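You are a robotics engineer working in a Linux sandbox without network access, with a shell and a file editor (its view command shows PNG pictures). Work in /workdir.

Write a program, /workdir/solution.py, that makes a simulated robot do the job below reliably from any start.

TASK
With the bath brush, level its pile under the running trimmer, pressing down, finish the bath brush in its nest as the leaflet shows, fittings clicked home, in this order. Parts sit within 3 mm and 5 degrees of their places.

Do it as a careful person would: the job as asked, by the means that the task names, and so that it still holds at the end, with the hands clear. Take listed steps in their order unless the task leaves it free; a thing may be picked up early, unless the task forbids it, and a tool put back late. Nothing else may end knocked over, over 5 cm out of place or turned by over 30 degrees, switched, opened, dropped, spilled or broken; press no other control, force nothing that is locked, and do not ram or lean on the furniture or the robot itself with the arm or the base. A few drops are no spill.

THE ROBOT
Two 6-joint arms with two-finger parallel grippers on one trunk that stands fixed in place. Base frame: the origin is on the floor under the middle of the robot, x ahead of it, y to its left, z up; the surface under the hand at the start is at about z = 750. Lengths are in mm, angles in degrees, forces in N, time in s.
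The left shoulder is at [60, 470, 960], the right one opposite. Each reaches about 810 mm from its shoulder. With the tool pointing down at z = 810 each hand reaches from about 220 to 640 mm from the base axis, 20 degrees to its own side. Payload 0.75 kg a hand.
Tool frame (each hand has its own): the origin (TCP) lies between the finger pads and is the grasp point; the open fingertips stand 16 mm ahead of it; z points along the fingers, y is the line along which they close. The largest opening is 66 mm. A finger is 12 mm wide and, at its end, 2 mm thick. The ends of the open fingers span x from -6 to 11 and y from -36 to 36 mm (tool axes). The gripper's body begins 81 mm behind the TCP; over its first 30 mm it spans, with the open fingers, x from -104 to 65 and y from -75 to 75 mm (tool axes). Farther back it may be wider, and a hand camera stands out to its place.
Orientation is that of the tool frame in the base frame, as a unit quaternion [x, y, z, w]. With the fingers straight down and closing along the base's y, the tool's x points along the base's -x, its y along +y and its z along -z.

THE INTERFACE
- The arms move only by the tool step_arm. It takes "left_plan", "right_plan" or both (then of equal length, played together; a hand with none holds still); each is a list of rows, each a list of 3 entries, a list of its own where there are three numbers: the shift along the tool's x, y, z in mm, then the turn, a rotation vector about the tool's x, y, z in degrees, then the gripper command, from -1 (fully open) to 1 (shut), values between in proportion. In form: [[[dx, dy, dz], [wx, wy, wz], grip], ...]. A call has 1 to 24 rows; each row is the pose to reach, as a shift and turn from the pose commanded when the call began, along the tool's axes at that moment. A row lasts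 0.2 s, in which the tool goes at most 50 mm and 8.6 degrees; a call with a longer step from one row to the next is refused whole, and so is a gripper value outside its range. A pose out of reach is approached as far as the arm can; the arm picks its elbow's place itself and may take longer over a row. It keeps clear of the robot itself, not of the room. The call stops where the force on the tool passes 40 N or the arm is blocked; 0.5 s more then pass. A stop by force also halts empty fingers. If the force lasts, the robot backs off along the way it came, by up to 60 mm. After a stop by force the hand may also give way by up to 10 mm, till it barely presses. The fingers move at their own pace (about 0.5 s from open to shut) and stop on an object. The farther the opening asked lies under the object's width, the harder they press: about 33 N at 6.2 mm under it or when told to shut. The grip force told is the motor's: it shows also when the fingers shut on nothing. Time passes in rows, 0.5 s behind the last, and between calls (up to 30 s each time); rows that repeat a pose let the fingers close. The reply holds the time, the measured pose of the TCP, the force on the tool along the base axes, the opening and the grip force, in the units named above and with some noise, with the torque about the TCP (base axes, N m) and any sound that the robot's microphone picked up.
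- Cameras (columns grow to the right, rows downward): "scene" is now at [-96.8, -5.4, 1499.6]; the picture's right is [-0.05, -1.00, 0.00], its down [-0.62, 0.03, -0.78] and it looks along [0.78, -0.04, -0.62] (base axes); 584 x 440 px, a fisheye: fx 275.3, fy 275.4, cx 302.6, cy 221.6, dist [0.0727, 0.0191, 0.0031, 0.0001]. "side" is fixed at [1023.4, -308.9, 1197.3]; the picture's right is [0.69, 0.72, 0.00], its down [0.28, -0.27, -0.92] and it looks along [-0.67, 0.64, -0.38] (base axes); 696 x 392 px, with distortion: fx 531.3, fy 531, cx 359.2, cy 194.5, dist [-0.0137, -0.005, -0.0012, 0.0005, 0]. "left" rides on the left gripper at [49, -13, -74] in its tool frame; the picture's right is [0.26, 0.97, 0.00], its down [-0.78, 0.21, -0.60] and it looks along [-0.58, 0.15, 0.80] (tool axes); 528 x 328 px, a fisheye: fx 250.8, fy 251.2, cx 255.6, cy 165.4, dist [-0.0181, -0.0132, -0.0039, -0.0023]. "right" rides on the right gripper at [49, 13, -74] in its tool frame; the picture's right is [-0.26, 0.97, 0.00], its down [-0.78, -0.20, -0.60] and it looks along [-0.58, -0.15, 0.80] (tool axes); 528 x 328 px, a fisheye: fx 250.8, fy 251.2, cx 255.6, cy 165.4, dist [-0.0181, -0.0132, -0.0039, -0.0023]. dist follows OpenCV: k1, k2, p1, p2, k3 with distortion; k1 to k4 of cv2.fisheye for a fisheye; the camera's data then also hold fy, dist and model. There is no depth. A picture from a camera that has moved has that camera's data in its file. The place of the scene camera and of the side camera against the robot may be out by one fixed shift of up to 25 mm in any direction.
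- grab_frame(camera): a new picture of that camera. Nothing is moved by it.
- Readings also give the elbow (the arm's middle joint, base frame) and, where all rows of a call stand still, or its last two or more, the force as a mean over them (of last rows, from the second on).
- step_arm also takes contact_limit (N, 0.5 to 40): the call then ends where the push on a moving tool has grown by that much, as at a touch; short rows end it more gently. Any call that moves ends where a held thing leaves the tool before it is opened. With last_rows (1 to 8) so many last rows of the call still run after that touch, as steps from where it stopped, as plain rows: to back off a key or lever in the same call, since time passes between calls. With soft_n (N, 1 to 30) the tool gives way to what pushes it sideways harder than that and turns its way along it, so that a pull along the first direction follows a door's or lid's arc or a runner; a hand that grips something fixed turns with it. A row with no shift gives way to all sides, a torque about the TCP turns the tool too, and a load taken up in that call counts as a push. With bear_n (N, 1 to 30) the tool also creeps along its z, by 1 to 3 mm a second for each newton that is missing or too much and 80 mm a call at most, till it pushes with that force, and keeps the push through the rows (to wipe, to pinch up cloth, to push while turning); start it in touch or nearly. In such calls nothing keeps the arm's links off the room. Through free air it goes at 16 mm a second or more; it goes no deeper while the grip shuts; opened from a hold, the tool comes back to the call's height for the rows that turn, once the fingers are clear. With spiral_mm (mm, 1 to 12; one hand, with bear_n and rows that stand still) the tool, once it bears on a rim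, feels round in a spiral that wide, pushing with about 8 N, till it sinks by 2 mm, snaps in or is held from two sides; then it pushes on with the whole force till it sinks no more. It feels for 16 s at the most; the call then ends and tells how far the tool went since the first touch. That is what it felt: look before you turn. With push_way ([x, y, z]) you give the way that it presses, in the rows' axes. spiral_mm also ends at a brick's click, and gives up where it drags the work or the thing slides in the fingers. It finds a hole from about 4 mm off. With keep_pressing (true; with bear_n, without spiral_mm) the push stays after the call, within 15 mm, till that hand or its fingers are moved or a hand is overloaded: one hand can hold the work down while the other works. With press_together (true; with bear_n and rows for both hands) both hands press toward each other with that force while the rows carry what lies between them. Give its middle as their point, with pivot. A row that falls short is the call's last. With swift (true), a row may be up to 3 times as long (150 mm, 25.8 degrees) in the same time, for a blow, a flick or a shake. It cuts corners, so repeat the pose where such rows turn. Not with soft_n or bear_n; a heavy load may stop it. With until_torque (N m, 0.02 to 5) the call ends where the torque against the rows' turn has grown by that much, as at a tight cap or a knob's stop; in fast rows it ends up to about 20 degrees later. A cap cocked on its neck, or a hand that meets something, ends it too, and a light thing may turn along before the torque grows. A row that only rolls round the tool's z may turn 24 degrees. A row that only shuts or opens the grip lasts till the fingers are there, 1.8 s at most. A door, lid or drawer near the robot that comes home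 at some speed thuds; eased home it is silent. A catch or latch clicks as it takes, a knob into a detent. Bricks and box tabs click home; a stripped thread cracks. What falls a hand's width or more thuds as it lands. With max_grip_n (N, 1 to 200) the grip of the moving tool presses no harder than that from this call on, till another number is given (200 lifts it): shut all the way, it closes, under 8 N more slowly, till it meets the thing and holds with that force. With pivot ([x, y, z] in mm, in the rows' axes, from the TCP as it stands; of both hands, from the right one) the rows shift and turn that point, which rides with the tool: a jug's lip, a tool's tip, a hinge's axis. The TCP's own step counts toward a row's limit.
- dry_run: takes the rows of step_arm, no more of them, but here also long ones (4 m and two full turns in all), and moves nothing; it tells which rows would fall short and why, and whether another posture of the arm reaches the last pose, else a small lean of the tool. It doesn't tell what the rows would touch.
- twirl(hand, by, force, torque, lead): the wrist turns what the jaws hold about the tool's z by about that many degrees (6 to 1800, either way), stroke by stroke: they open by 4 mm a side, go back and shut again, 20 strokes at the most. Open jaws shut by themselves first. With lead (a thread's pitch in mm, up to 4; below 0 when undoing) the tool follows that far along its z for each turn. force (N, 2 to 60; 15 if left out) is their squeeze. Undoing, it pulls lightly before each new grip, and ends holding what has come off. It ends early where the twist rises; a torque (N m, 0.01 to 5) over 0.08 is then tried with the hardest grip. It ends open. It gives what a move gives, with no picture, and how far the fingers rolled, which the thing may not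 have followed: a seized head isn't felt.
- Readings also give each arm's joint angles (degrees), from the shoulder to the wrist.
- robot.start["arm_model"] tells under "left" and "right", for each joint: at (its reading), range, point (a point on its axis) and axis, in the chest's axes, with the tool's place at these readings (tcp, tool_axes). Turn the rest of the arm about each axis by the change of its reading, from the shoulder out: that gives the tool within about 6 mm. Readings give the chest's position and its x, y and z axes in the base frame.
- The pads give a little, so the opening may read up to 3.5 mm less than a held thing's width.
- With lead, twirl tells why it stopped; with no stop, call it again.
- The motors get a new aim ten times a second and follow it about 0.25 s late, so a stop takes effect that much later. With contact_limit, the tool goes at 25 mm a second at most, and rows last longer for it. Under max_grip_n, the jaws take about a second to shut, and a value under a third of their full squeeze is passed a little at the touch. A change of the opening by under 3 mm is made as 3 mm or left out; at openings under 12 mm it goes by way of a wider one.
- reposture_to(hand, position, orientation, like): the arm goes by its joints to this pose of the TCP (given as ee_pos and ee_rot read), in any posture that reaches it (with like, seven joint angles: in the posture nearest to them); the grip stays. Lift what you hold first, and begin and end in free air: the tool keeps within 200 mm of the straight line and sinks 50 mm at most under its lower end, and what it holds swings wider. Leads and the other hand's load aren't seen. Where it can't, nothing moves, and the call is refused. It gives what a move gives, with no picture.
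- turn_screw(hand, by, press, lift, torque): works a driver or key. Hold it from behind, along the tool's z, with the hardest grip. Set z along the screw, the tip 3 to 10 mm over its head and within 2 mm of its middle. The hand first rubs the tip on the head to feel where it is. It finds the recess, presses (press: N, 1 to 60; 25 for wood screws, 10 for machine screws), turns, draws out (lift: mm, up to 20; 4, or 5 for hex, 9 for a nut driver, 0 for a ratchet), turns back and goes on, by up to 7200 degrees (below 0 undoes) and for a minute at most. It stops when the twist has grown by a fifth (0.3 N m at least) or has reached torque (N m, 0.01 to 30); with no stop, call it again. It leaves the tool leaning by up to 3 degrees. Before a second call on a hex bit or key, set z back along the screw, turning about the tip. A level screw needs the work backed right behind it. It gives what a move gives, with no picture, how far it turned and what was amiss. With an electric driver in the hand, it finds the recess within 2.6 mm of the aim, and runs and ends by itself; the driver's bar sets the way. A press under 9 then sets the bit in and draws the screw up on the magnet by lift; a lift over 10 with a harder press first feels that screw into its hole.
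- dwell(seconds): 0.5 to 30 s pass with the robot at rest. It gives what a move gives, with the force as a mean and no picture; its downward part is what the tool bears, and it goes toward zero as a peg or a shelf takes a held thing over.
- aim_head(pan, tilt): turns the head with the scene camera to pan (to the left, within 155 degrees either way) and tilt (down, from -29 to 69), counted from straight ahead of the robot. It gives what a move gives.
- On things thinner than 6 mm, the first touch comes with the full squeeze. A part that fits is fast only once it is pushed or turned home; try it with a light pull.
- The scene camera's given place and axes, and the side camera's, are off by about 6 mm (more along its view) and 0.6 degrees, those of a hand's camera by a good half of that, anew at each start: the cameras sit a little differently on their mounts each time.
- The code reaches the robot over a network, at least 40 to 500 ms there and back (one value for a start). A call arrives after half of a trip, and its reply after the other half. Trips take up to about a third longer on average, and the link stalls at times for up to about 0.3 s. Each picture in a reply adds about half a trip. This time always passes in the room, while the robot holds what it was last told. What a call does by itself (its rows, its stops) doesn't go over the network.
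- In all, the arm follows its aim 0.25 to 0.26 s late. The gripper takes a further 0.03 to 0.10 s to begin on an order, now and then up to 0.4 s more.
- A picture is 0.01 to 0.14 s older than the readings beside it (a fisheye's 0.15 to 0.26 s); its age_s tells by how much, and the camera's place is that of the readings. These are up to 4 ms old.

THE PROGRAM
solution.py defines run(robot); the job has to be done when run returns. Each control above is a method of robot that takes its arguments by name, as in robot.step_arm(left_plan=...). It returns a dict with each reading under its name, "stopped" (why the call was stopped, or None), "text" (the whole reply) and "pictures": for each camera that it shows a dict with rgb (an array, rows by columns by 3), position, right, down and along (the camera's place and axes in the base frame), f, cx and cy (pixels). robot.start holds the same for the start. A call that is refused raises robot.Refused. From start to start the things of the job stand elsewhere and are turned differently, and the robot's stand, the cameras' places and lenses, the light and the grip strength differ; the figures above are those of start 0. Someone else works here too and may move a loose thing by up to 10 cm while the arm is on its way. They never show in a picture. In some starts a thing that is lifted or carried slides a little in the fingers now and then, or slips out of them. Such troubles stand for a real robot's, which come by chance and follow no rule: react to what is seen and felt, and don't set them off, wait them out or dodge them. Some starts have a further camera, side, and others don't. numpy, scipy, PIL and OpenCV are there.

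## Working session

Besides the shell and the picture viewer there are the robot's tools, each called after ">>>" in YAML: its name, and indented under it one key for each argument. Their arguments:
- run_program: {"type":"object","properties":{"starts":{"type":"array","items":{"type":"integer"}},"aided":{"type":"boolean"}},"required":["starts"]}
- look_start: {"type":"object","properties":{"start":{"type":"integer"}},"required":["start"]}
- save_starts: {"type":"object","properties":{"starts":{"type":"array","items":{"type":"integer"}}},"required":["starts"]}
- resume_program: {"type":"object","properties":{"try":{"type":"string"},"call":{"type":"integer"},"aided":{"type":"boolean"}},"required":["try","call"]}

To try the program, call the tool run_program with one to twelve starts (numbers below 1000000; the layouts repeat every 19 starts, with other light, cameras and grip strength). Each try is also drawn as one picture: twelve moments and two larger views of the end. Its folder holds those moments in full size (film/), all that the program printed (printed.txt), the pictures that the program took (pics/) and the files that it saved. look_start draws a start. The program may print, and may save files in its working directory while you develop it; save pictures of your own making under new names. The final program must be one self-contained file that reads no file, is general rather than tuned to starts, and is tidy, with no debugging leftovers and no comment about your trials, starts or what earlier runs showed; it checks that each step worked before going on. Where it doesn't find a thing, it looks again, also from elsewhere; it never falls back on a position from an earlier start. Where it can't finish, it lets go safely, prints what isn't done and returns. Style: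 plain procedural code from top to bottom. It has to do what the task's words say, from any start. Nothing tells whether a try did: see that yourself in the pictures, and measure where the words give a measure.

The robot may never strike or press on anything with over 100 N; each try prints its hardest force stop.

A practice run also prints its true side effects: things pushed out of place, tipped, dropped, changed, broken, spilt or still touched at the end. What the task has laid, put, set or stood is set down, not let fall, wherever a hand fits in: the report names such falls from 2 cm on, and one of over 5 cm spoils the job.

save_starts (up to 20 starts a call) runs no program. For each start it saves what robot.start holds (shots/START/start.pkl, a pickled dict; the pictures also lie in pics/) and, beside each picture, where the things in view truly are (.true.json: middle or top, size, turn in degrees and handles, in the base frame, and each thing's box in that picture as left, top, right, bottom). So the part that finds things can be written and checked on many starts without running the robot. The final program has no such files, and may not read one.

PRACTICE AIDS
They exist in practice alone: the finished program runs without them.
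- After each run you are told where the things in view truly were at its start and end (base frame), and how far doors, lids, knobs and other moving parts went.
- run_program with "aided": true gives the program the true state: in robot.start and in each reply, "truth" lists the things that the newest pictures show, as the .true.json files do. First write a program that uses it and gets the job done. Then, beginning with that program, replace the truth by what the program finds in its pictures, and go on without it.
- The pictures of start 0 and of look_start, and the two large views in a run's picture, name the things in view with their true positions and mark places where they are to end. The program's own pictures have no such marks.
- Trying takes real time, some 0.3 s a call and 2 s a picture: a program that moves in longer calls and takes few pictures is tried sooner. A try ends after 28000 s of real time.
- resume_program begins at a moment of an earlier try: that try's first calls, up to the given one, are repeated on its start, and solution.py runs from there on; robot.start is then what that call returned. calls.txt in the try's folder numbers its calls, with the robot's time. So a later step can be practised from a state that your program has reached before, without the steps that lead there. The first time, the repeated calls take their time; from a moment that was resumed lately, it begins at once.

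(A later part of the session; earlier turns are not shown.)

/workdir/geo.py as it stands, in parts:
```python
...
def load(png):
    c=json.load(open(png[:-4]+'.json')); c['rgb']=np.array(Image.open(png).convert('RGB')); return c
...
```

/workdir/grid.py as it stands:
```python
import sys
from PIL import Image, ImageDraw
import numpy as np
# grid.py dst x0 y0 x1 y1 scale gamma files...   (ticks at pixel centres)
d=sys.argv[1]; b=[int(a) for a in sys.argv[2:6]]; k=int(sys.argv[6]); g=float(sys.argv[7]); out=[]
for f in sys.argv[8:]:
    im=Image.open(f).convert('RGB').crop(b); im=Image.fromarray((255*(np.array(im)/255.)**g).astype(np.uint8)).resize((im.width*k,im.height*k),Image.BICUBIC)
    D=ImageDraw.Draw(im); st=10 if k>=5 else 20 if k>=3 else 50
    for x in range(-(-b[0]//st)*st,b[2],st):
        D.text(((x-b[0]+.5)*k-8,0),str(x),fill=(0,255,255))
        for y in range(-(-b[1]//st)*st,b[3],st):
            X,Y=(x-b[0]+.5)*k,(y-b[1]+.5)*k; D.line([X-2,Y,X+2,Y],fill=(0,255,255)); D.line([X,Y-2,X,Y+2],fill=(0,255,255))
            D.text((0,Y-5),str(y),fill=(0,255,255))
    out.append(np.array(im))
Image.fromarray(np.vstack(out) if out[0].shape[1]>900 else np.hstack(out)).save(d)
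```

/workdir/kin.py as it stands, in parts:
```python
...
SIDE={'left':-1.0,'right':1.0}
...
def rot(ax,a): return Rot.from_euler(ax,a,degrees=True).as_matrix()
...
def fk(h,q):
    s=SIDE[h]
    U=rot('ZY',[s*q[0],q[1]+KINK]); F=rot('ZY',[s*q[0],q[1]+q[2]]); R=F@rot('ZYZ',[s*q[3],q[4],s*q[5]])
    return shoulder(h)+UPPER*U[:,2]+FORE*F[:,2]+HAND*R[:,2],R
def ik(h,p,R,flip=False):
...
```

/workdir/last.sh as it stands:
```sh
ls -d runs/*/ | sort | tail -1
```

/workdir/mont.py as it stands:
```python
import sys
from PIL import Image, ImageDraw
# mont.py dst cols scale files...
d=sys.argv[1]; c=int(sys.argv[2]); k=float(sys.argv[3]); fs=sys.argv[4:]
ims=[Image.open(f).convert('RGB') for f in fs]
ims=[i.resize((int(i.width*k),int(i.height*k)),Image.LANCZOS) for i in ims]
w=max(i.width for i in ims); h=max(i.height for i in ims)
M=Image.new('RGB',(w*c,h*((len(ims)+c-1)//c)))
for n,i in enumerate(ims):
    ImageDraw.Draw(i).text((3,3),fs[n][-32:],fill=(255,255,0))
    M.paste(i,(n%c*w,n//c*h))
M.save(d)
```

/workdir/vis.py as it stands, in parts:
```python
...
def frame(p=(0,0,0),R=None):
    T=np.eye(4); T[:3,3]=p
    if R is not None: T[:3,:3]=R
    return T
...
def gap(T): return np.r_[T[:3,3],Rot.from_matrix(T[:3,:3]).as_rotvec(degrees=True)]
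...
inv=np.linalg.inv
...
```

```bash
cd /workdir; D=$(sh last.sh); python - <<E
import pickle,numpy as np
np.set_printoptions(precision=2,suppress=True,linewidth=200)
L=pickle.load(open('$D/log1.pkl','rb')); q0=L[0][2]; prev=q0
for i,(h,tag,q,m,j,F,M,t) in enumerate(L):
    if h=='left' and (tag!='tri' or i%2==0): print(tag,t,(q-q0)[0].round(2) if tag!='big' else np.sign(m-prev).astype(int),m-q0 if tag!='big' else m.round(),m-q,F,M)
    prev=m
E
```

```text
tri 2.5 0.0 [-0.14  0.31  0.94 -0.22 -0.01  0.75] [-0.14  0.31  0.94 -0.22 -0.01  0.75] [-4.0, 4.3, 0.6] [0.03, 0.13, 0.1]
tri 4.6 0.3 [-0.11  0.52  0.84  0.4   0.08  0.3 ] [-0.41  0.22  1.14  0.1  -0.22 -0.  ] [-4.2, 4.6, 0.3] [0.06, 0.02, 0.07]
tri 6.6 0.6 [0.21 0.98 0.45 0.62 0.53 0.38] [-0.39  0.38  1.05  0.02 -0.07 -0.22] [-5.0, 4.7, -0.9] [-0.02, -0.12, -0.09]
tri 8.7 0.9 [ 0.58  1.27 -0.04  0.92  1.21  0.74] [-0.32  0.37  0.86  0.02  0.31 -0.16] [-5.3, 7.2, -0.3] [0.02, -0.11, -0.08]
tri 10.7 1.2 [ 1.06  1.54 -0.16  1.16  1.43  1.08] [-0.14  0.34  1.04 -0.04  0.23 -0.12] [-6.0, 6.5, -0.6] [-0.03, -0.11, -0.08]
tri 12.7 1.5 [ 1.42  1.67 -0.35  1.06  1.49  1.49] [-0.08  0.17  1.15 -0.44 -0.01 -0.01] [-4.9, 6.0, 0.0] [0.07, 0.01, -0.09]
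tri 14.8 1.8 [ 1.53  2.16 -0.87  1.39  1.89  1.57] [-0.27  0.36  0.93 -0.41  0.09 -0.23] [-5.0, 7.4, 0.6] [-0.02, -0.11, -0.08]
tri 16.8 1.5 [ 1.57  2.27 -1.06  1.38  1.97  1.61] [ 0.07  0.77  0.44 -0.12  0.47  0.11] [-2.6, 3.2, 0.2] [-0.02, -0.07, 0.01]
tri 18.9 1.2 [ 1.55  2.23 -1.02  1.16  1.55  1.56] [ 0.35  1.03  0.18 -0.04  0.35  0.36] [0.3, -1.8, 0.2] [0.03, 0.08, 0.12]
tri 20.9 0.9 [ 1.27  2.17 -0.75  1.12  1.13  1.3 ] [0.37 1.27 0.15 0.22 0.23 0.4 ] [4.4, -5.8, -1.3] [-0.05, -0.03, 0.15]
tri 23.0 0.6 [ 0.91  1.94 -0.38  0.56  0.87  0.75] [ 0.31  1.34  0.22 -0.04  0.27  0.15] [6.0, -5.7, -1.8] [0.01, 0.13, -0.01]
tri 25.0 0.3 [ 0.77  1.88 -0.23  0.18  0.65  0.95] [ 0.47  1.58  0.07 -0.12  0.35  0.65] [5.7, -7.5, -2.5] [-0.03, 0.08, 0.16]
tri 27.3 0.0 [ 0.22  1.72 -0.15  0.28  0.52 -0.02] [ 0.22  1.72 -0.15  0.28  0.52 -0.02] [5.4, -6.2, -1.6] [0.01, 0.1, 0.1]
tri 29.3 -0.3 [ 0.09  1.35  0.19 -0.4   0.15  0.2 ] [ 0.39  1.65 -0.11 -0.1   0.45  0.5 ] [5.6, -6.4, -1.9] [0.02, 0.04, 0.04]
tri 31.4 -0.6 [-0.29  0.88  0.83 -0.41 -0.59 -0.32] [0.31 1.48 0.23 0.19 0.01 0.28] [4.8, -4.8, -1.7] [-0.11, 0.02, 0.07]
tri 33.4 -0.9 [-0.6   0.76  1.   -0.96 -1.06 -0.81] [ 0.3   1.66  0.1  -0.06 -0.16  0.09] [6.1, -6.4, -2.3] [0.01, 0.12, 0.01]
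tri 35.4 -1.2 [-0.94  0.5   1.15 -1.09 -1.01 -0.82] [ 0.26  1.7  -0.05  0.11  0.19  0.38] [5.5, -7.3, -1.5] [-0.06, 0.07, 0.13]
tri 37.5 -1.5 [-1.07  0.07  1.54 -1.68 -1.27 -0.84] [ 0.43  1.57  0.04 -0.18  0.23  0.66] [6.3, -6.7, -2.4] [0.04, 0.06, 0.07]
tri 39.5 -1.8 [-1.33 -0.31  1.89 -1.89 -1.64 -1.37] [ 0.47  1.49  0.09 -0.09  0.16  0.43] [6.1, -6.9, -1.2] [-0.03, 0.07, 0.07]
tri 41.8 -1.5 [-1.38 -0.36  1.97 -1.58 -1.39 -1.46] [ 0.12  1.14  0.47 -0.08  0.11  0.04] [-0.8, -1.2, -1.1] [0.04, -0.04, 0.03]
tri 43.8 -1.2 [-1.35 -0.39  1.93 -1.36 -1.04 -1.06] [-0.15  0.81  0.73 -0.16  0.16  0.14] [-2.3, 3.3, -1.1] [-0.08, -0.04, -0.05]
tri 45.9 -0.9 [-1.17 -0.34  1.88 -1.29 -1.07 -0.81] [-0.27  0.56  0.98 -0.39 -0.17  0.09] [-2.5, 3.8, -0.4] [-0.04, -0.09, -0.08]
tri 47.9 -0.6 [-0.87 -0.3   1.69 -1.01 -0.53 -0.65] [-0.27  0.3   1.09 -0.41  0.07 -0.05] [-4.3, 6.1, 0.3] [-0.04, -0.09, -0.11]
tri 50.0 -0.3 [-0.55 -0.15  1.59 -0.34 -0.58 -0.37] [-0.25  0.15  1.29 -0.04 -0.28 -0.07] [-4.3, 5.3, 0.2] [0.07, 0.0, -0.05]
tri 52.0 0.0 [-0.41  0.21  1.25 -0.01 -0.22 -0.42] [-0.41  0.21  1.25 -0.01 -0.22 -0.42] [-5.3, 6.3, 0.2] [-0.01, -0.07, -0.09]
tri 54.0 0.3 [-0.1   0.58  0.7   0.25  0.34 -0.12] [-0.4   0.28  1.   -0.05  0.04 -0.42] [-4.3, 4.9, -0.1] [0.07, 0.02, -0.09]
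dwell 58.7 0.45 [0.15 0.81 0.2  0.47 0.89 0.16] [-0.3   0.36  0.65  0.02  0.44 -0.29] [-4.2, 3.8, -0.2] [0.1, -0.03, -0.04]
dwell 62.3 0.45 [0.18 0.88 0.06 0.46 0.95 0.2 ] [-0.27  0.43  0.51  0.01  0.5  -0.25] [-3.6, 4.1, 0.1] [0.07, 0.0, -0.07]
dwell 65.9 0.45 [0.15 0.83 0.16 0.55 0.77 0.12] [-0.3   0.38  0.61  0.1   0.32 -0.33] [-2.7, 2.8, 0.8] [0.02, -0.07, -0.07]
big 68.3 [-1  1 -1  1  1 -1] [ 44.  22.  75.   3.  71. -13.] [ 0.52  0.7   0.51 -0.37  0.49  0.71] [-7.7, 6.5, -2.9] [0.02, -0.1, 0.11]
big 70.8 [-1 -1  1  1 -1 -1] [ 40.  17.  93.  15.  54. -40.] [ 0.6   1.74 -0.35 -0.51  0.64  0.79] [6.6, -6.9, -0.3] [0.12, 0.08, 0.03]
big 73.0 [ 1 -1  1 -1 -1  1] [ 45.   5. 105.   6.  53. -17.] [ 0.09  0.9   0.89 -0.21 -0.26 -0.07] [6.1, -5.5, -0.8] [-0.07, -0.06, -0.04]
big 75.6 [-1 -1  1  1 -1 -1] [ 41.  -4. 128.  11.  36. -26.] [ 0.18  1.01 -0.19 -0.07  0.7  -0.14] [5.0, -4.9, -1.2] [0.04, 0.0, -0.03]
big 78.8 [ 1 -1 -1 -1  1  1] [ 54.  -6. 114. -17.  54.  42.] [-0.28  1.09  0.88  0.43  0.06 -0.42] [-0.8, 1.9, -3.5] [-0.08, 0.01, -0.09]
big 81.3 [-1  1 -1  1 -1 -1] [ 52.  11. 109. -14.  47.  41.] [ 0.27  0.07  0.94 -0.13  0.35  0.36] [-4.7, 4.4, 0.6] [0.1, 0.01, 0.07]
big 83.8 [-1 -1  1  1 -1 -1] [ 48. -14. 127.  -7.  40.  14.] [ 0.27  1.12 -0.04 -0.16  0.16  0.56] [3.3, -4.6, 0.4] [0.05, 0.11, 0.1]
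big 86.8 [-1  1  1  1  1 -1] [ 41. -11. 130.  22.  41. -48.] [ 0.46  0.17  0.2  -0.22 -0.13  0.63] [-0.9, -0.5, 3.8] [0.07, -0.01, 0.01]
big 90.2 [ 1  1 -1 -1 -1  1] [ 51.  16. 102. -18.  39.  37.] [ 0.01  0.45  0.84 -0.15  0.38  0.08] [-3.3, 5.3, 1.0] [0.04, 0.04, -0.04]
big 92.3 [-1 -1  1 -1 -1  1] [ 51.   7. 121. -30.  27.  49.] [-0.46  1.47 -0.23  0.78  0.03 -0.94] [6.3, -5.5, -1.3] [0.04, 0.04, 0.01]
big 96.2 [-1  1 -1  1  1 -1] [ 45.  16.  88.   6.  63. -23.] [0.41 0.58 0.76 0.02 0.08 0.22] [-7.8, 5.4, -2.7] [-0.02, -0.08, 0.06]
big 99.0 [-1 -1  1 -1 -1  1] [ 41.   8. 103.   3.  35.  -4.] [ 0.17  1.66  0.03  0.21  0.51 -0.59] [6.2, -5.6, 0.6] [0.15, 0.1, -0.07]
big 101.7 [ 1 -1  1 -1  1  1] [ 51. -16. 131. -20.  42.  40.] [-0.3   0.89 -0.18  0.36  0.25 -0.38] [4.6, -4.2, 0.1] [-0.07, -0.01, -0.09]
big 103.7 [ 1  1 -1 -1  1  1] [ 52.  -9. 123. -23.  46.  49.] [-0.54  0.07  1.25  0.69 -0.33 -0.96] [-1.9, 6.0, -1.6] [-0.08, 0.02, -0.04]
big 106.3 [-1  1  1  1 -1 -1] [ 44.  -1. 125. -12.  21.  18.] [ 0.22  0.19 -0.11  0.43  0.78 -0.14] [-0.2, -2.1, 2.8] [0.13, 0.07, 0.05]
big 108.8 [ 1  1 -1 -1  1  1] [ 48.   3. 112. -31.  37.  51.] [-0.66  0.45  1.11  0.19 -0.33 -0.15] [-4.1, 6.6, -0.6] [-0.09, 0.0, -0.12]
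big 111.2 [ 1 -1  1 -1 -1  1] [ 54.  -3. 131. -34.  27.  55.] [ 0.16  0.88 -0.11 -0.12  0.75  0.3 ] [5.2, -5.3, -0.8] [0.09, 0.03, 0.0]
big 114.5 [-1  1 -1  1  1 -1] [ 40.  20.  91.   3.  56. -13.] [ 0.49  0.61  0.53 -0.44  0.28  0.74] [-7.0, 4.7, -0.9] [-0.02, -0.09, 0.06]
big 117.2 [ 1 -1  1  1 -1 -1] [ 43.   0. 129.  13.  32. -28.] [-0.46  0.78  0.76  0.31  0.03 -0.44] [5.0, -5.8, -1.8] [0.07, 0.12, 0.01]
big 120.2 [ 1 -1  1 -1  1  1] [ 49. -10. 133. -17.  32.  31.] [-0.08  1.06 -0.16 -0.17  0.43  0.24] [5.3, -5.5, -0.1] [0.12, 0.06, 0.06]
big 122.2 [ 1  1 -1 -1  1  1] [ 53.  -4. 123. -29.  32.  46.] [-0.38  0.29  0.86  0.49  0.27 -0.5 ] [-3.2, 6.0, -0.7] [0.12, 0.08, -0.01]
big 125.7 [-1  1 -1  1  1 -1] [ 42.   6.  97.   5.  63. -19.] [0.27 0.48 0.82 0.04 0.25 0.03] [-5.6, 5.2, -3.4] [-0.06, -0.06, 0.04]
```

```bash
cd /workdir; D=$(sh last.sh); python - <<E
import pickle,numpy as np
from kin import *
L=pickle.load(open('$D/log1.pkl','rb'))
for hh in('left',):
  LL=[l for l in L if l[0]==hh]; q0=LL[0][2]; p0=fk(hh,q0)[0]; Rz=rot('Z',SIDE[hh]*q0[0])
  for i,(h,tag,q,m,j,F,M,t) in enumerate(LL):
    if tag!='big': print((q-q0)[0].round(2),(j-q).round(1),(m-j).round(1),((fk(h,q)[0]-p0)@Rz).round(1),((fk(h,m)[0]-p0)@Rz).round(1),((fk(h,j)[0]-fk(h,m)[0])@Rz).round(1))
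E
ls -la --time-style=full-iso $D $D/film | head -30
```

```text
0.0 [-0.2  0.2  1.  -0.1  0.   0.6] [ 0.1  0.1 -0.1 -0.1 -0.   0.1] [0. 0. 0.] [-5.9  1.6 -7.6] [-0.7  0.2  0.2]
0.15 [-0.2  0.5  0.9  0.2  0.2  0.1] [-0.  -0.  -0.   0.  -0.1  0.1] [ 0.2 -1.6 -0.5] [-5.9 -0.  -8.8] [-0.3  0.  -0.4]
0.3 [-0.4  0.3  1.   0.   0.  -0. ] [-0.  -0.1  0.1  0.1 -0.3 -0. ] [ 0.4 -3.1 -1. ] [-5.8 -0.1 -8.7] [-0.4  0.2 -0.5]
0.45 [-0.4  0.3  1.1 -0.1 -0.2 -0.2] [0. 0. 0. 0. 0. 0.] [ 0.6 -4.7 -1.5] [-5.7 -1.8 -9.7] [0.2 0.3 0.4]
0.6 [-0.4  0.4  0.9  0.   0.  -0.3] [ 0.  -0.   0.1  0.  -0.1  0.1] [ 0.8 -6.3 -2. ] [ -5.6  -3.2 -10.6] [0.2 0.1 0.2]
0.75 [-0.4  0.4  1.1 -0.1 -0.1 -0.3] [ 0.1 -0.1  0.1 -0.1 -0.1  0.2] [ 1.  -7.9 -2.5] [ -5.4  -5.1 -10.9] [-0.1  0.4 -0.3]
0.9 [-0.3  0.3  0.8  0.   0.3 -0.2] [-0.   0.1  0.   0.  -0.   0. ] [ 1.2 -9.5 -2.9] [ -5.4  -6.9 -10.8] [ 0.1 -0.1  0.5]
1.05 [-0.2  0.3  1.  -0.1  0.2 -0.3] [ 0.  -0.   0.1 -0.  -0.1  0.1] [  1.3 -11.   -3.4] [ -5.4  -8.8 -11.1] [-0.   0.3  0.1]
1.2 [-0.1  0.3  1.1 -0.1  0.2 -0.1] [-0.   0.  -0.1  0.1 -0.  -0. ] [  1.5 -12.6  -3.9] [ -5.8 -11.3 -12.4] [-0.6 -0.1 -0.3]
1.35 [-0.1  0.3  1.  -0.2  0.2 -0.3] [-0.  -0.1  0.1  0.  -0.   0.1] [  1.7 -14.2  -4.4] [ -5.5 -12.2 -12. ] [ 0.4 -0.1 -0. ]
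1.5 [-0.1  0.1  1.1 -0.4  0.  -0.1] [ 0.   0.1 -0.  -0.  -0.   0.1] [  1.8 -15.8  -4.9] [ -5.1 -13.9 -12.4] [-0.1  0.1  0.4]
1.65 [-0.1  0.3  1.  -0.2  0.2 -0.3] [-0.   0.1 -0.   0.   0.1  0.1] [  2.  -17.4  -5.4] [ -4.9 -15.3 -13.3] [ 0.1 -0.1  0.3]
1.8 [-0.3  0.3  0.9 -0.4  0.  -0.3] [ 0.   0.  -0.  -0.   0.1  0.1] [  2.1 -19.   -5.9] [ -4.  -15.6 -13.8] [0.1 0.2 0.3]
1.65 [-0.   0.6  0.7 -0.2  0.3 -0.2] [-0.1  0.  -0.1 -0.   0.1  0.1] [  2.  -17.4  -5.4] [ -3.5 -15.8 -13.4] [-0.3 -0.4 -0.4]
1.5 [ 0.1  0.7  0.4  0.   0.4 -0. ] [-0.   0.1 -0.  -0.1  0.   0.1] [  1.8 -15.8  -4.9] [ -3.3 -15.9 -13.7] [ 0.1 -0.6  0.4]
1.35 [ 0.1  0.9  0.3 -0.1  0.2  0.1] [ 0.   0.   0.  -0.   0.   0.1] [  1.7 -14.2  -4.4] [ -2.1 -15.2 -13.3] [0.2 0.3 0.3]
1.2 [0.3 1.  0.1 0.  0.3 0.3] [ 0.   0.   0.  -0.   0.   0.1] [  1.5 -12.6  -3.9] [ -2.1 -15.2 -13.3] [0.2 0.3 0.3]
1.05 [0.4 1.2 0.3 0.1 0.1 0.3] [ 0.  -0.  -0.  -0.  -0.   0.1] [  1.3 -11.   -3.4] [ -2.1 -14.1 -14.1] [-0.2  0.2 -0.2]
0.9 [0.4 1.3 0.1 0.2 0.2 0.3] [-0.  -0.   0.   0.  -0.   0.1] [ 1.2 -9.5 -2.9] [ -2.1 -12.9 -14. ] [-0.1 -0.2 -0.3]
0.75 [0.2 1.5 0.1 0.4 0.3 0.1] [-0. -0.  0. -0.  0. -0.] [ 1.  -7.9 -2.5] [ -2.5 -10.5 -14.6] [ 0.2 -0.2 -0.1]
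0.6 [ 0.4  1.3  0.2 -0.2  0.2  0.3] [-0.1  0.  -0.   0.2  0.  -0.1] [ 0.8 -6.3 -2. ] [ -3.   -8.6 -13.9] [-0.  -0.3  0. ]
0.45 [ 0.4  1.5  0.1 -0.   0.3  0.4] [ 0.  -0.1  0.1 -0.1 -0.1  0.1] [ 0.6 -4.7 -1.5] [ -3.   -7.9 -13.8] [ 0.2 -0.2  0. ]
0.3 [ 0.5  1.6  0.  -0.1  0.4  0.5] [-0.  -0.   0.  -0.  -0.1  0.1] [ 0.4 -3.1 -1. ] [ -3.1  -6.5 -14.1] [-0.2 -0.3 -0.2]
0.15 [ 0.2  1.7 -0.1  0.2  0.6  0.1] [ 0.   0.   0.   0.  -0.1 -0. ] [ 0.2 -1.6 -0.5] [ -3.3  -4.2 -13.8] [0.1 0.3 0.3]
0.0 [ 0.2  1.7 -0.2  0.3  0.5  0.1] [ 0.   0.   0.  -0.  -0.  -0.1] [0. 0. 0.] [ -2.9  -2.5 -13.2] [-0.   0.1  0.1]
-0.15 [ 0.4  1.8 -0.1 -0.1  0.4  0.1] [ 0.  -0.  -0.  -0.1 -0.   0.1] [-0.2  1.6  0.5] [ -2.6  -0.9 -12.6] [-0.4  0.1 -0.6]
-0.3 [ 0.4  1.7 -0.2  0.   0.5  0.3] [-0.  -0.1  0.  -0.1 -0.1  0.2] [-0.4  3.1  1. ] [ -3.2   0.4 -11.8] [-0.1 -0.4 -0.3]
-0.45 [ 0.2  1.7 -0.2  0.1  0.6  0.3] [ 0.   0.   0.  -0.1  0.1  0.1] [-0.7  4.7  1.5] [ -3.7   2.5 -11.5] [0.4 0.1 0.5]
-0.6 [0.3 1.4 0.2 0.1 0.  0.3] [ 0.   0.1 -0.   0.1 -0.  -0. ] [-0.9  6.2  2. ] [ -3.9   3.3 -10.9] [-0.2  0.3  0.4]
-0.75 [0.2 1.6 0.2 0.3 0.2 0.1] [-0.  -0.   0.  -0.  -0.1  0.1] [-1.1  7.8  2.5] [ -4.2   5.5 -10.7] [-0.4 -0.3 -0.4]
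-0.9 [ 0.3  1.7  0.  -0.1  0.   0.2] [ 0.  -0.1  0.1  0.  -0.2 -0.1] [-1.4  9.3  3. ] [ -3.3   7.1 -10.5] [-0.4  0.1 -0.3]
-1.05 [ 0.3  1.8 -0.1 -0.   0.2  0.3] [-0.  -0.   0.1 -0.  -0.2  0.1] [-1.6 10.9  3.4] [ -3.7   8.4 -10.4] [ 0.2 -0.2  0.4]
-1.2 [ 0.2  1.7 -0.2  0.1  0.3  0.2] [ 0.1 -0.   0.1  0.  -0.1  0.2] [-1.9 12.4  3.9] [-4.  10.1 -9.3] [0.1 0.5 0.3]
-1.35 [ 0.4  1.6  0.1 -0.2  0.1  0.3] [ 0.1 -0.   0.1 -0.1 -0.1  0.1] [-2.1 14.   4.4] [-4.7 11.6 -8.7] [0.  0.2 0.3]
-1.5 [ 0.4  1.6  0.  -0.1  0.2  0.5] [ 0.  -0.  -0.  -0.1 -0.   0.2] [-2.4 15.5  4.9] [-5.  12.5 -7.8] [-0.1  0.1 -0.4]
-1.65 [ 0.4  1.7 -0.   0.1  0.4  0.5] [-0.  -0.1  0.1  0.1 -0.2 -0.1] [-2.7 17.   5.4] [-5.6 14.1 -7.6] [-0.1  0.1 -0.4]
-1.8 [ 0.5  1.5  0.  -0.1  0.2  0.3] [-0.  -0.   0.   0.  -0.1  0.1] [-3.  18.6  5.9] [-5.4 15.1 -6.4] [-0.1 -0.2 -0. ]
-1.65 [ 0.4  1.4  0.3 -0.2  0.1  0.1] [-0.  -0.  -0.   0.  -0.1  0.1] [-2.7 17.   5.4] [-5.6 15.2 -6.4] [-0.5 -0.4 -0.6]
-1.5 [ 0.2  1.2  0.3 -0.1  0.2  0.1] [-0.1 -0.1  0.1  0.  -0.1 -0.1] [-2.4 15.5  4.9] [-6.7 14.6 -6.7] [ 0.2 -0.5 -0. ]
-1.35 [ 0.1  1.   0.5  0.1  0.1 -0.4] [-0.   0.1  0.  -0.1  0.   0.2] [-2.1 14.   4.4] [-6.5 13.7 -6.6] [ 0.1 -0.3  0.7]
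-1.2 [-0.1  0.8  0.6 -0.1  0.2  0.1] [-0.   0.   0.1 -0.1 -0.1  0. ] [-1.9 12.4  3.9] [-7.6 13.9 -6.6] [ 0.2 -0.5  0.4]
-1.05 [-0.2  0.7  0.8 -0.3  0.1  0.1] [-0.   0.   0.   0.  -0.1 -0. ] [-1.6 10.9  3.4] [-7.5 13.7 -6.5] [ 0.1 -0.1  0.3]
-0.9 [-0.2  0.5  0.9 -0.5 -0.1  0.2] [-0.1  0.   0.   0.1 -0.1 -0.1] [-1.4  9.3  3. ] [-7.2 12.3 -6.6] [-0.1 -0.2  0.4]
-0.75 [-0.2  0.4  1.1 -0.3  0.3  0.1] [ 0.   0.  -0.  -0.1 -0.1  0.2] [-1.1  7.8  2.5] [-8.5 10.5 -6.7] [-0.5  0.1  0.1]
-0.6 [-0.2  0.3  1.1 -0.5  0.1  0.1] [-0.1 -0.  -0.1  0.1 -0.1 -0.1] [-0.9  6.2  2. ] [-7.9  9.3 -6.4] [-0.6 -0.4 -0.5]
-0.45 [-0.3  0.3  1.1  0.2 -0.  -0.1] [-0.   0.   0.1  0.  -0.1 -0.1] [-0.7  4.7  1.5] [-7.4  7.1 -7. ] [ 0.  -0.2  0.4]
-0.3 [-0.3  0.1  1.2  0.  -0.2 -0.2] [ 0.   0.   0.  -0.  -0.1  0.1] [-0.4  3.1  1. ] [-7.3  5.2 -7. ] [-0.1  0.3  0.4]
-0.15 [-0.5  0.3  1.1  0.2 -0.  -0.4] [ 0. -0.  0.  0.  0.  0.] [-0.2  1.6  0.5] [-7.3  4.5 -7.6] [0.3 0.2 0. ]
0.0 [-0.4  0.3  1.1  0.  -0.2 -0.5] [-0.  -0.1  0.1 -0.  -0.1  0.1] [0. 0. 0.] [-6.9  3.2 -8.3] [ 0.3 -0.1 -0.3]
0.15 [-0.4  0.4  1.   0.2  0.1 -0.5] [-0.  -0.1  0.1  0.  -0.1 -0.1] [ 0.2 -1.6 -0.5] [-6.9  1.6 -9.1] [0.5 0.  0.3]
0.3 [-0.4  0.3  1.   0.   0.  -0.5] [-0.  -0.  -0.  -0.  -0.   0.1] [ 0.4 -3.1 -1. ] [-5.9  0.1 -8.7] [-0.3 -0.1 -0.5]
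0.45 [-0.4  0.3  0.8  0.1  0.5 -0.5] [-0.  0.  0.  0. -0.  0.] [ 0.6 -4.7 -1.5] [-6.  -2.1 -8.5] [-0.  -0.   0.2]
0.45 [-0.4  0.4  0.7  0.2  0.5 -0.5] [ 0.1 -0.  -0.1 -0.1 -0.   0.2] [ 0.6 -4.7 -1.5] [-5.1 -2.4 -8.2] [-0.5  0.1 -0.3]
0.45 [-0.4  0.4  0.6  0.2  0.5 -0.5] [ 0.1  0.1 -0.1 -0.1  0.   0.2] [ 0.6 -4.7 -1.5] [-4.6 -2.6 -8.1] [-0.4  0.3  0.1]
0.45 [-0.2  0.4  0.6  0.2  0.5 -0.5] [-0.   0.   0.  -0.1 -0.2  0.1] [ 0.6 -4.7 -1.5] [-4.5 -2.6 -8. ] [-0.5 -0.5  0. ]
runs/010_start0/:
total 1496
drwxr-xr-x  4 agent agent    4096 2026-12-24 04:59:24.797188263 +0000 .
drwxr-xr-x 11 agent agent    4096 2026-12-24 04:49:38.209163522 +0000 ..
-rw-r--r--  1 agent agent    4014 1970-01-01 00:00:00.000000000 +0000 calls.txt
drwxr-xr-x  2 agent agent    4096 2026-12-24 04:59:24.773188262 +0000 film
-rw-r--r--  1 agent agent 1409760 1970-01-01 00:00:00.000000000 +0000 film.png
-rw-r--r--  1 agent agent   48129 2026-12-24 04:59:03.297946308 +0000 log1.pkl
drwxr-xr-x  2 agent agent    4096 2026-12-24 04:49:38.596361272 +0000 pics
-rw-r--r--  1 agent agent   33481 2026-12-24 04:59:03.297946308 +0000 printed.txt
-rw-r--r--  1 agent agent    4859 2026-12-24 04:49:38.217223161 +0000 solution.py

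runs/010_start0//film:
total 2748
drwxr-xr-x 2 agent agent   4096 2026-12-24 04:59:24.773188262 +0000 .
drwxr-xr-x 4 agent agent   4096 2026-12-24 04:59:24.797188263 +0000 ..
-rw-r--r-- 1 agent agent 243346 1970-01-01 00:00:00.000000000 +0000 00_0s.png
-rw-r--r-- 1 agent agent 227612 1970-01-01 00:00:00.000000000 +0000 01_16s.png
-rw-r--r-- 1 agent agent 227566 1970-01-01 00:00:00.000000000 +0000 02_31s.png
-rw-r--r-- 1 agent agent 227504 1970-01-01 00:00:00.000000000 +0000 03_52s.png
-rw-r--r-- 1 agent agent 227085 1970-01-01 00:00:00.000000000 +0000 04_72s.png
-rw-r--r-- 1 agent agent 226546 1970-01-01 00:00:00.000000000 +0000 05_89s.png
-rw-r--r-- 1 agent agent 228503 1970-01-01 00:00:00.000000000 +0000 06_106s.png
-rw-r--r-- 1 agent agent 229665 1970-01-01 00:00:00.000000000 +0000 07_128s.png
-rw-r--r-- 1 agent agent 231393 1970-01-01 00:00:00.000000000 +0000 08_151s.png
-rw-r--r-- 1 agent agent 231407 1970-01-01 00:00:00.000000000 +0000 09_190s.png
-rw-r--r-- 1 agent agent 232733 1970-01-01 00:00:00.000000000 +0000 10_224s.png
-rw-r--r-- 1 agent agent 246824 1970-01-01 00:00:00.000000000 +0000 11_252s.png
```

```bash
cd /workdir
cat > t2.py <<'E'
from b1 import *
from kin import fk,ik
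p,views,mounts=pickle.load(open('/tmp/b3.pkl','rb'))
def FK(h,q): return frame(*fk(h,q))
def jac(h,q): return np.array([gap(inv(FK(h,q))@FK(h,q+e*.01))*100 for e in np.eye(6)]).T
for h in('left','right'):
    V=[v for v in views if v['key']==(9,h)]; Q=[ik(h,v['H'][:3,3],v['H'][:3,:3]) for v in V]
    V=[v for v,q in zip(V,Q) if q is not None]; Q=[q for q in Q if q is not None]
    J=np.array([np.c_[jac(h,q),np.vstack([v['H'][:3,:3].T,np.zeros((3,3))]),np.eye(6)[:,:3]] for q,v in zip(Q,V)]); Y=np.array([gap(inv(v['D'])) for v in V]); w=np.array([1,1,1,3,3,3.])
    for sd in([2]*6+[.01]*6,[2]*6+[5]*3+[.01]*3,[2]*6+[5]*6):
        A=(J*w[:,None]).reshape(-1,12); x=np.linalg.solve(A.T@A+np.diag(1/np.array(sd)**2.),A.T@(Y*w).ravel()); R=Y-J@x
        print(h,x,R.std(0))
    for q,r in zip(Q,R): print(q.round(),r)
X=[]
for v in views:
    if 'png' not in v['tag']:
        h=v['key'][1]; X.append(np.linalg.solve(jac(h,ik(h,v['H'][:3,3],v['H'][:3,:3])),gap(inv(v['D']))))
print(np.mean(X,0),np.std(X,0)); print(np.corrcoef(np.array(X).T))
E
python t2.py; P=runs/003_start0/pics; python mont.py v/a.png 2 1.8 $P/021_left.png $P/023_left.png $P/025_left.png $P/027_left.png runs/009_start9/pics/034_right.png runs/009_start9/pics/087_right.png
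```

```text
left [ 0.45  0.83 -0.09 -2.02 -0.22  4.45 -0.   -0.   -0.    0.    0.    0.  ] [1.2  0.87 0.86 0.09 0.16 0.06]
left [ 0.23 -0.06  0.35 -2.1   0.24  4.3   0.51 -3.35 -4.43  0.    0.    0.  ] [0.6  0.85 0.64 0.1  0.14 0.08]
left [ 0.53  0.15  0.1  -2.23  0.22  4.68  2.52 -1.51 -0.22  2.34 -0.03  3.61] [0.4  0.67 0.39 0.09 0.13 0.1 ]
[39. -0. 93.  0. 89. 39.] [ 0.37 -1.16 -0.53 -0.01  0.12  0.24]
[35. 11. 95.  8. 86. 34.] [ 0.68 -0.84 -0.04 -0.06 -0.13  0.15]
[ 35.   4. 123.   0.  53.  35.] [ 0.08 -0.17 -0.63 -0.19 -0.2  -0.06]
[ 48.  15. 112.  -0.  53.  49.] [ 0.04  0.66  0.12 -0.24 -0.32 -0.05]
[41. 26. 97. -0. 57. 42.] [-0.17  0.15  0.17 -0.1  -0.08 -0.01]
[ 39.  25. 106.  -0.  50.  39.] [-0.45  0.25 -0.18 -0.1  -0.08 -0.07]
[46. 32. 93. -0. 55. 47.] [-0.57  0.88  0.41  0.06 -0.21  0.11]
[ 42.  22. 113.  13.  26. -29.] [-0.79 -0.55 -0.26 -0.2  -0.08 -0.1 ]
[56. 31. 87.  2. 42. -5.] [ 0.28 -0.64 -0.33  0.04 -0.05  0.02]
[ 54.  29. 100.   5.  27. -10.] [ 0.1  -0.14 -0.35 -0.14  0.03 -0.08]
[ 63.  30.  98.  15.  35. -38.] [-0.19 -0.68  0.7   0.01 -0.16 -0.04]
[ 58.  10. 129.   1.  16.  -4.] [ 0.58  0.87  0.44 -0.08 -0.02 -0.03]
[ 58.  10. 129.   2.  16.  -4.] [ 0.15  0.78  0.36 -0.05  0.11 -0.1 ]
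[ 58.  10. 129.   3.  16.  -5.] [-0.02  0.59  0.26 -0.13  0.11 -0.11]
right [-0.02  2.   -2.37 -2.7   4.16 -2.55  0.    0.    0.   -0.    0.    0.  ] [1.57 3.41 1.18 0.85 0.53 0.13]
right [ 0.74  0.42 -0.64 -2.85  4.42 -1.77  9.59  2.31 -5.64 -0.    0.    0.  ] [1.89 2.33 0.97 0.88 0.52 0.14]
right [ 0.66  0.53 -0.71 -2.83  4.36 -1.85  8.37  1.73 -4.09 -0.34  0.4   1.2 ] [1.88 2.37 0.97 0.87 0.52 0.13]
[54. 27. 59.  0. 95. 54.] [-0.15  1.62  0.09 -0.41  0.19 -0.15]
[53. 42. 64. -1. 73. 50.] [-0.36  0.27 -0.67 -0.46 -0.08  0.02]
[63. 33. 89. -1. 57. 61.] [-0.24 -0.9  -0.74 -0.47  0.04  0.15]
[ 66.  33.  94. -34.  46.  86.] [-0.42 -1.25  0.58 -0.3   0.05 -0.12]
[ 61.  31. 101. -52.  39.  96.] [-0.41 -1.12  2.12 -0.6   0.11 -0.04]
[ 65.  39.  84. -46.  47.  91.] [-0.49 -1.03  0.98 -0.22  0.23 -0.04]
[ 52.  27. 110. -14.   4.  15.] [-0.96  1.65 -0.05 -0.64 -0.72  0.03]
[ 56.  37.  82. -11.  37.  22.] [-1.12 -1.96 -0.4  -0.28 -0.47  0.16]
[59. 63. 18. -9. 69. 20.] [ 4.73  3.52 -1.15  2.04  1.54 -0.25]
[59. 63. 18. -9. 70. 20.] [ 3.17  4.94 -1.63  1.76  0.17 -0.12]
[74. 65. 27. -7. 63. 16.] [-1.75 -3.03  0.39 -0.41 -0.2   0.16]
[74. 65. 28. -7. 63. 16.] [-2.01 -2.7   0.52 -0.35 -0.03  0.17]
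[-0.06  0.66 -1.13 -0.33  0.8  -0.47] [1.3  1.44 2.48 2.61 2.17 2.92]
[[ 1.    0.03 -0.06 -0.85 -0.3   0.38]
 [ 0.03  1.   -0.96 -0.36  0.84 -0.14]
 [-0.06 -0.96  1.    0.34 -0.86  0.13]
 [-0.85 -0.36  0.34  1.   -0.05 -0.24]
 [-0.3   0.84 -0.86 -0.05  1.   -0.33]
 [ 0.38 -0.14  0.13 -0.24 -0.33  1.  ]]
```

View /workdir/v/a.png

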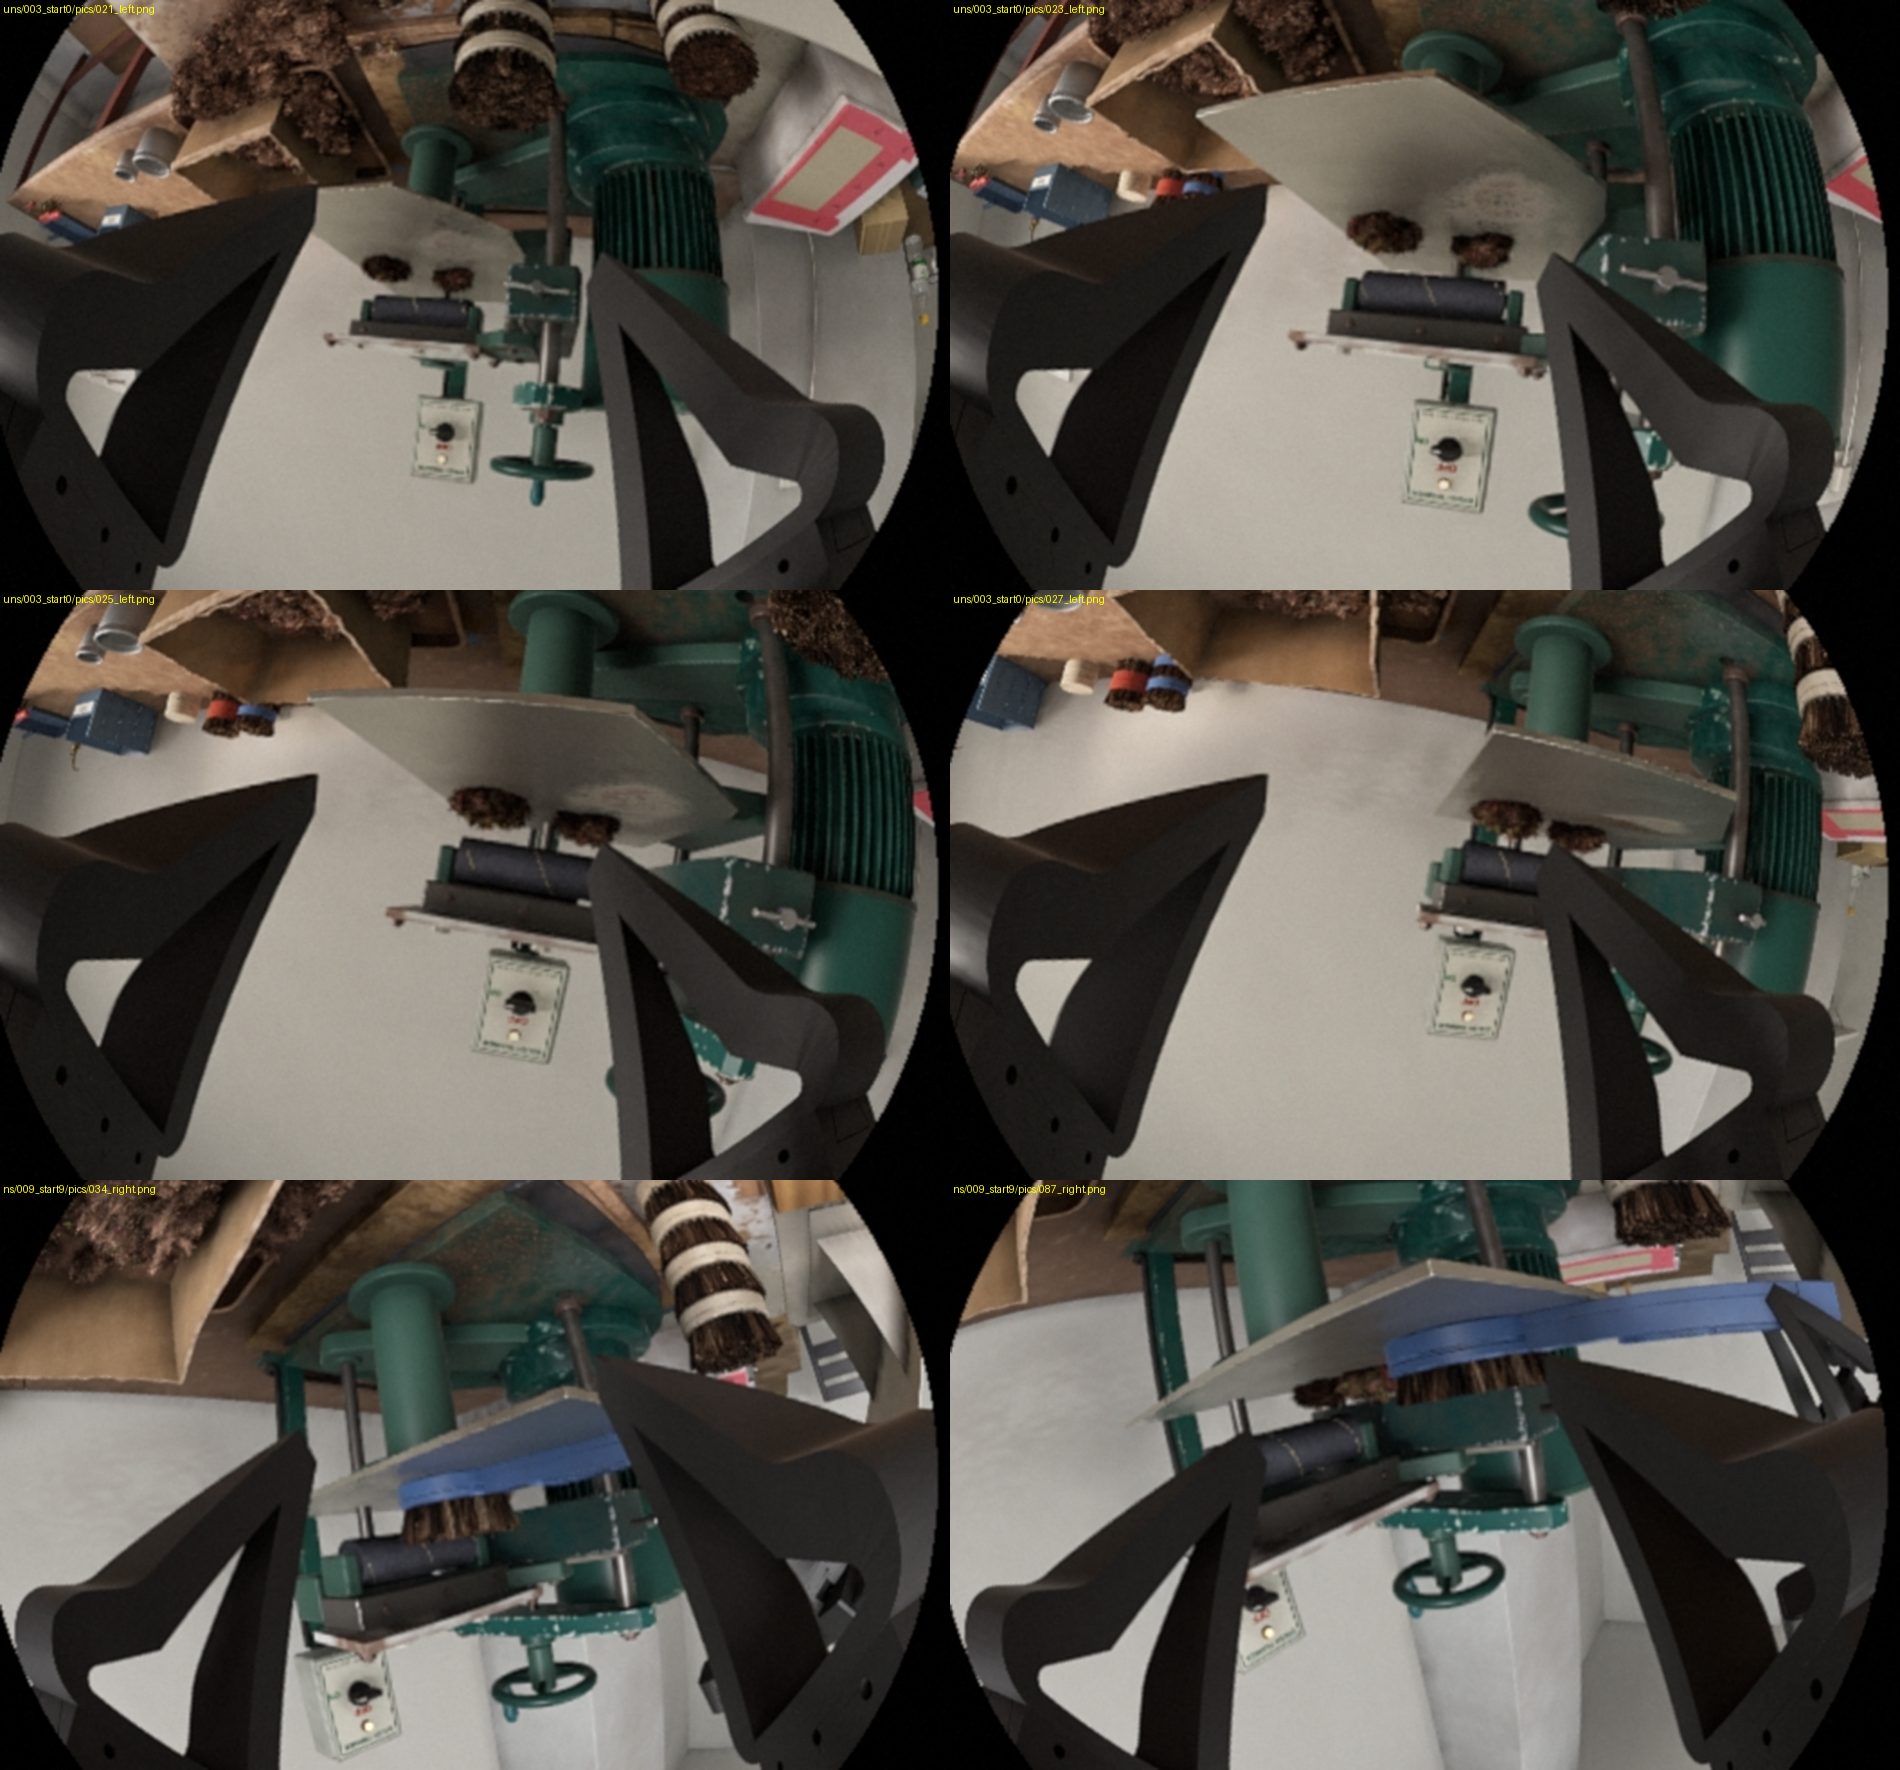

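```bash
cd /workdir; P=runs/003_start0/pics; python grid.py v/1.png 110 65 280 235 5 0.7 $P/030_scene.png; python grid.py v/2.png 165 30 425 295 4 0.7 $P/021_left.png; python mont.py v/a.png 2 1 v/2.png v/1.png;  python grid.py v/b.png 120 0 520 290 4 0.7 $P/023_left.png; python mont.py v/c.png 3 0.9 $(ls shots/*/pics/000_side.png)
```

```text
(no output)
```

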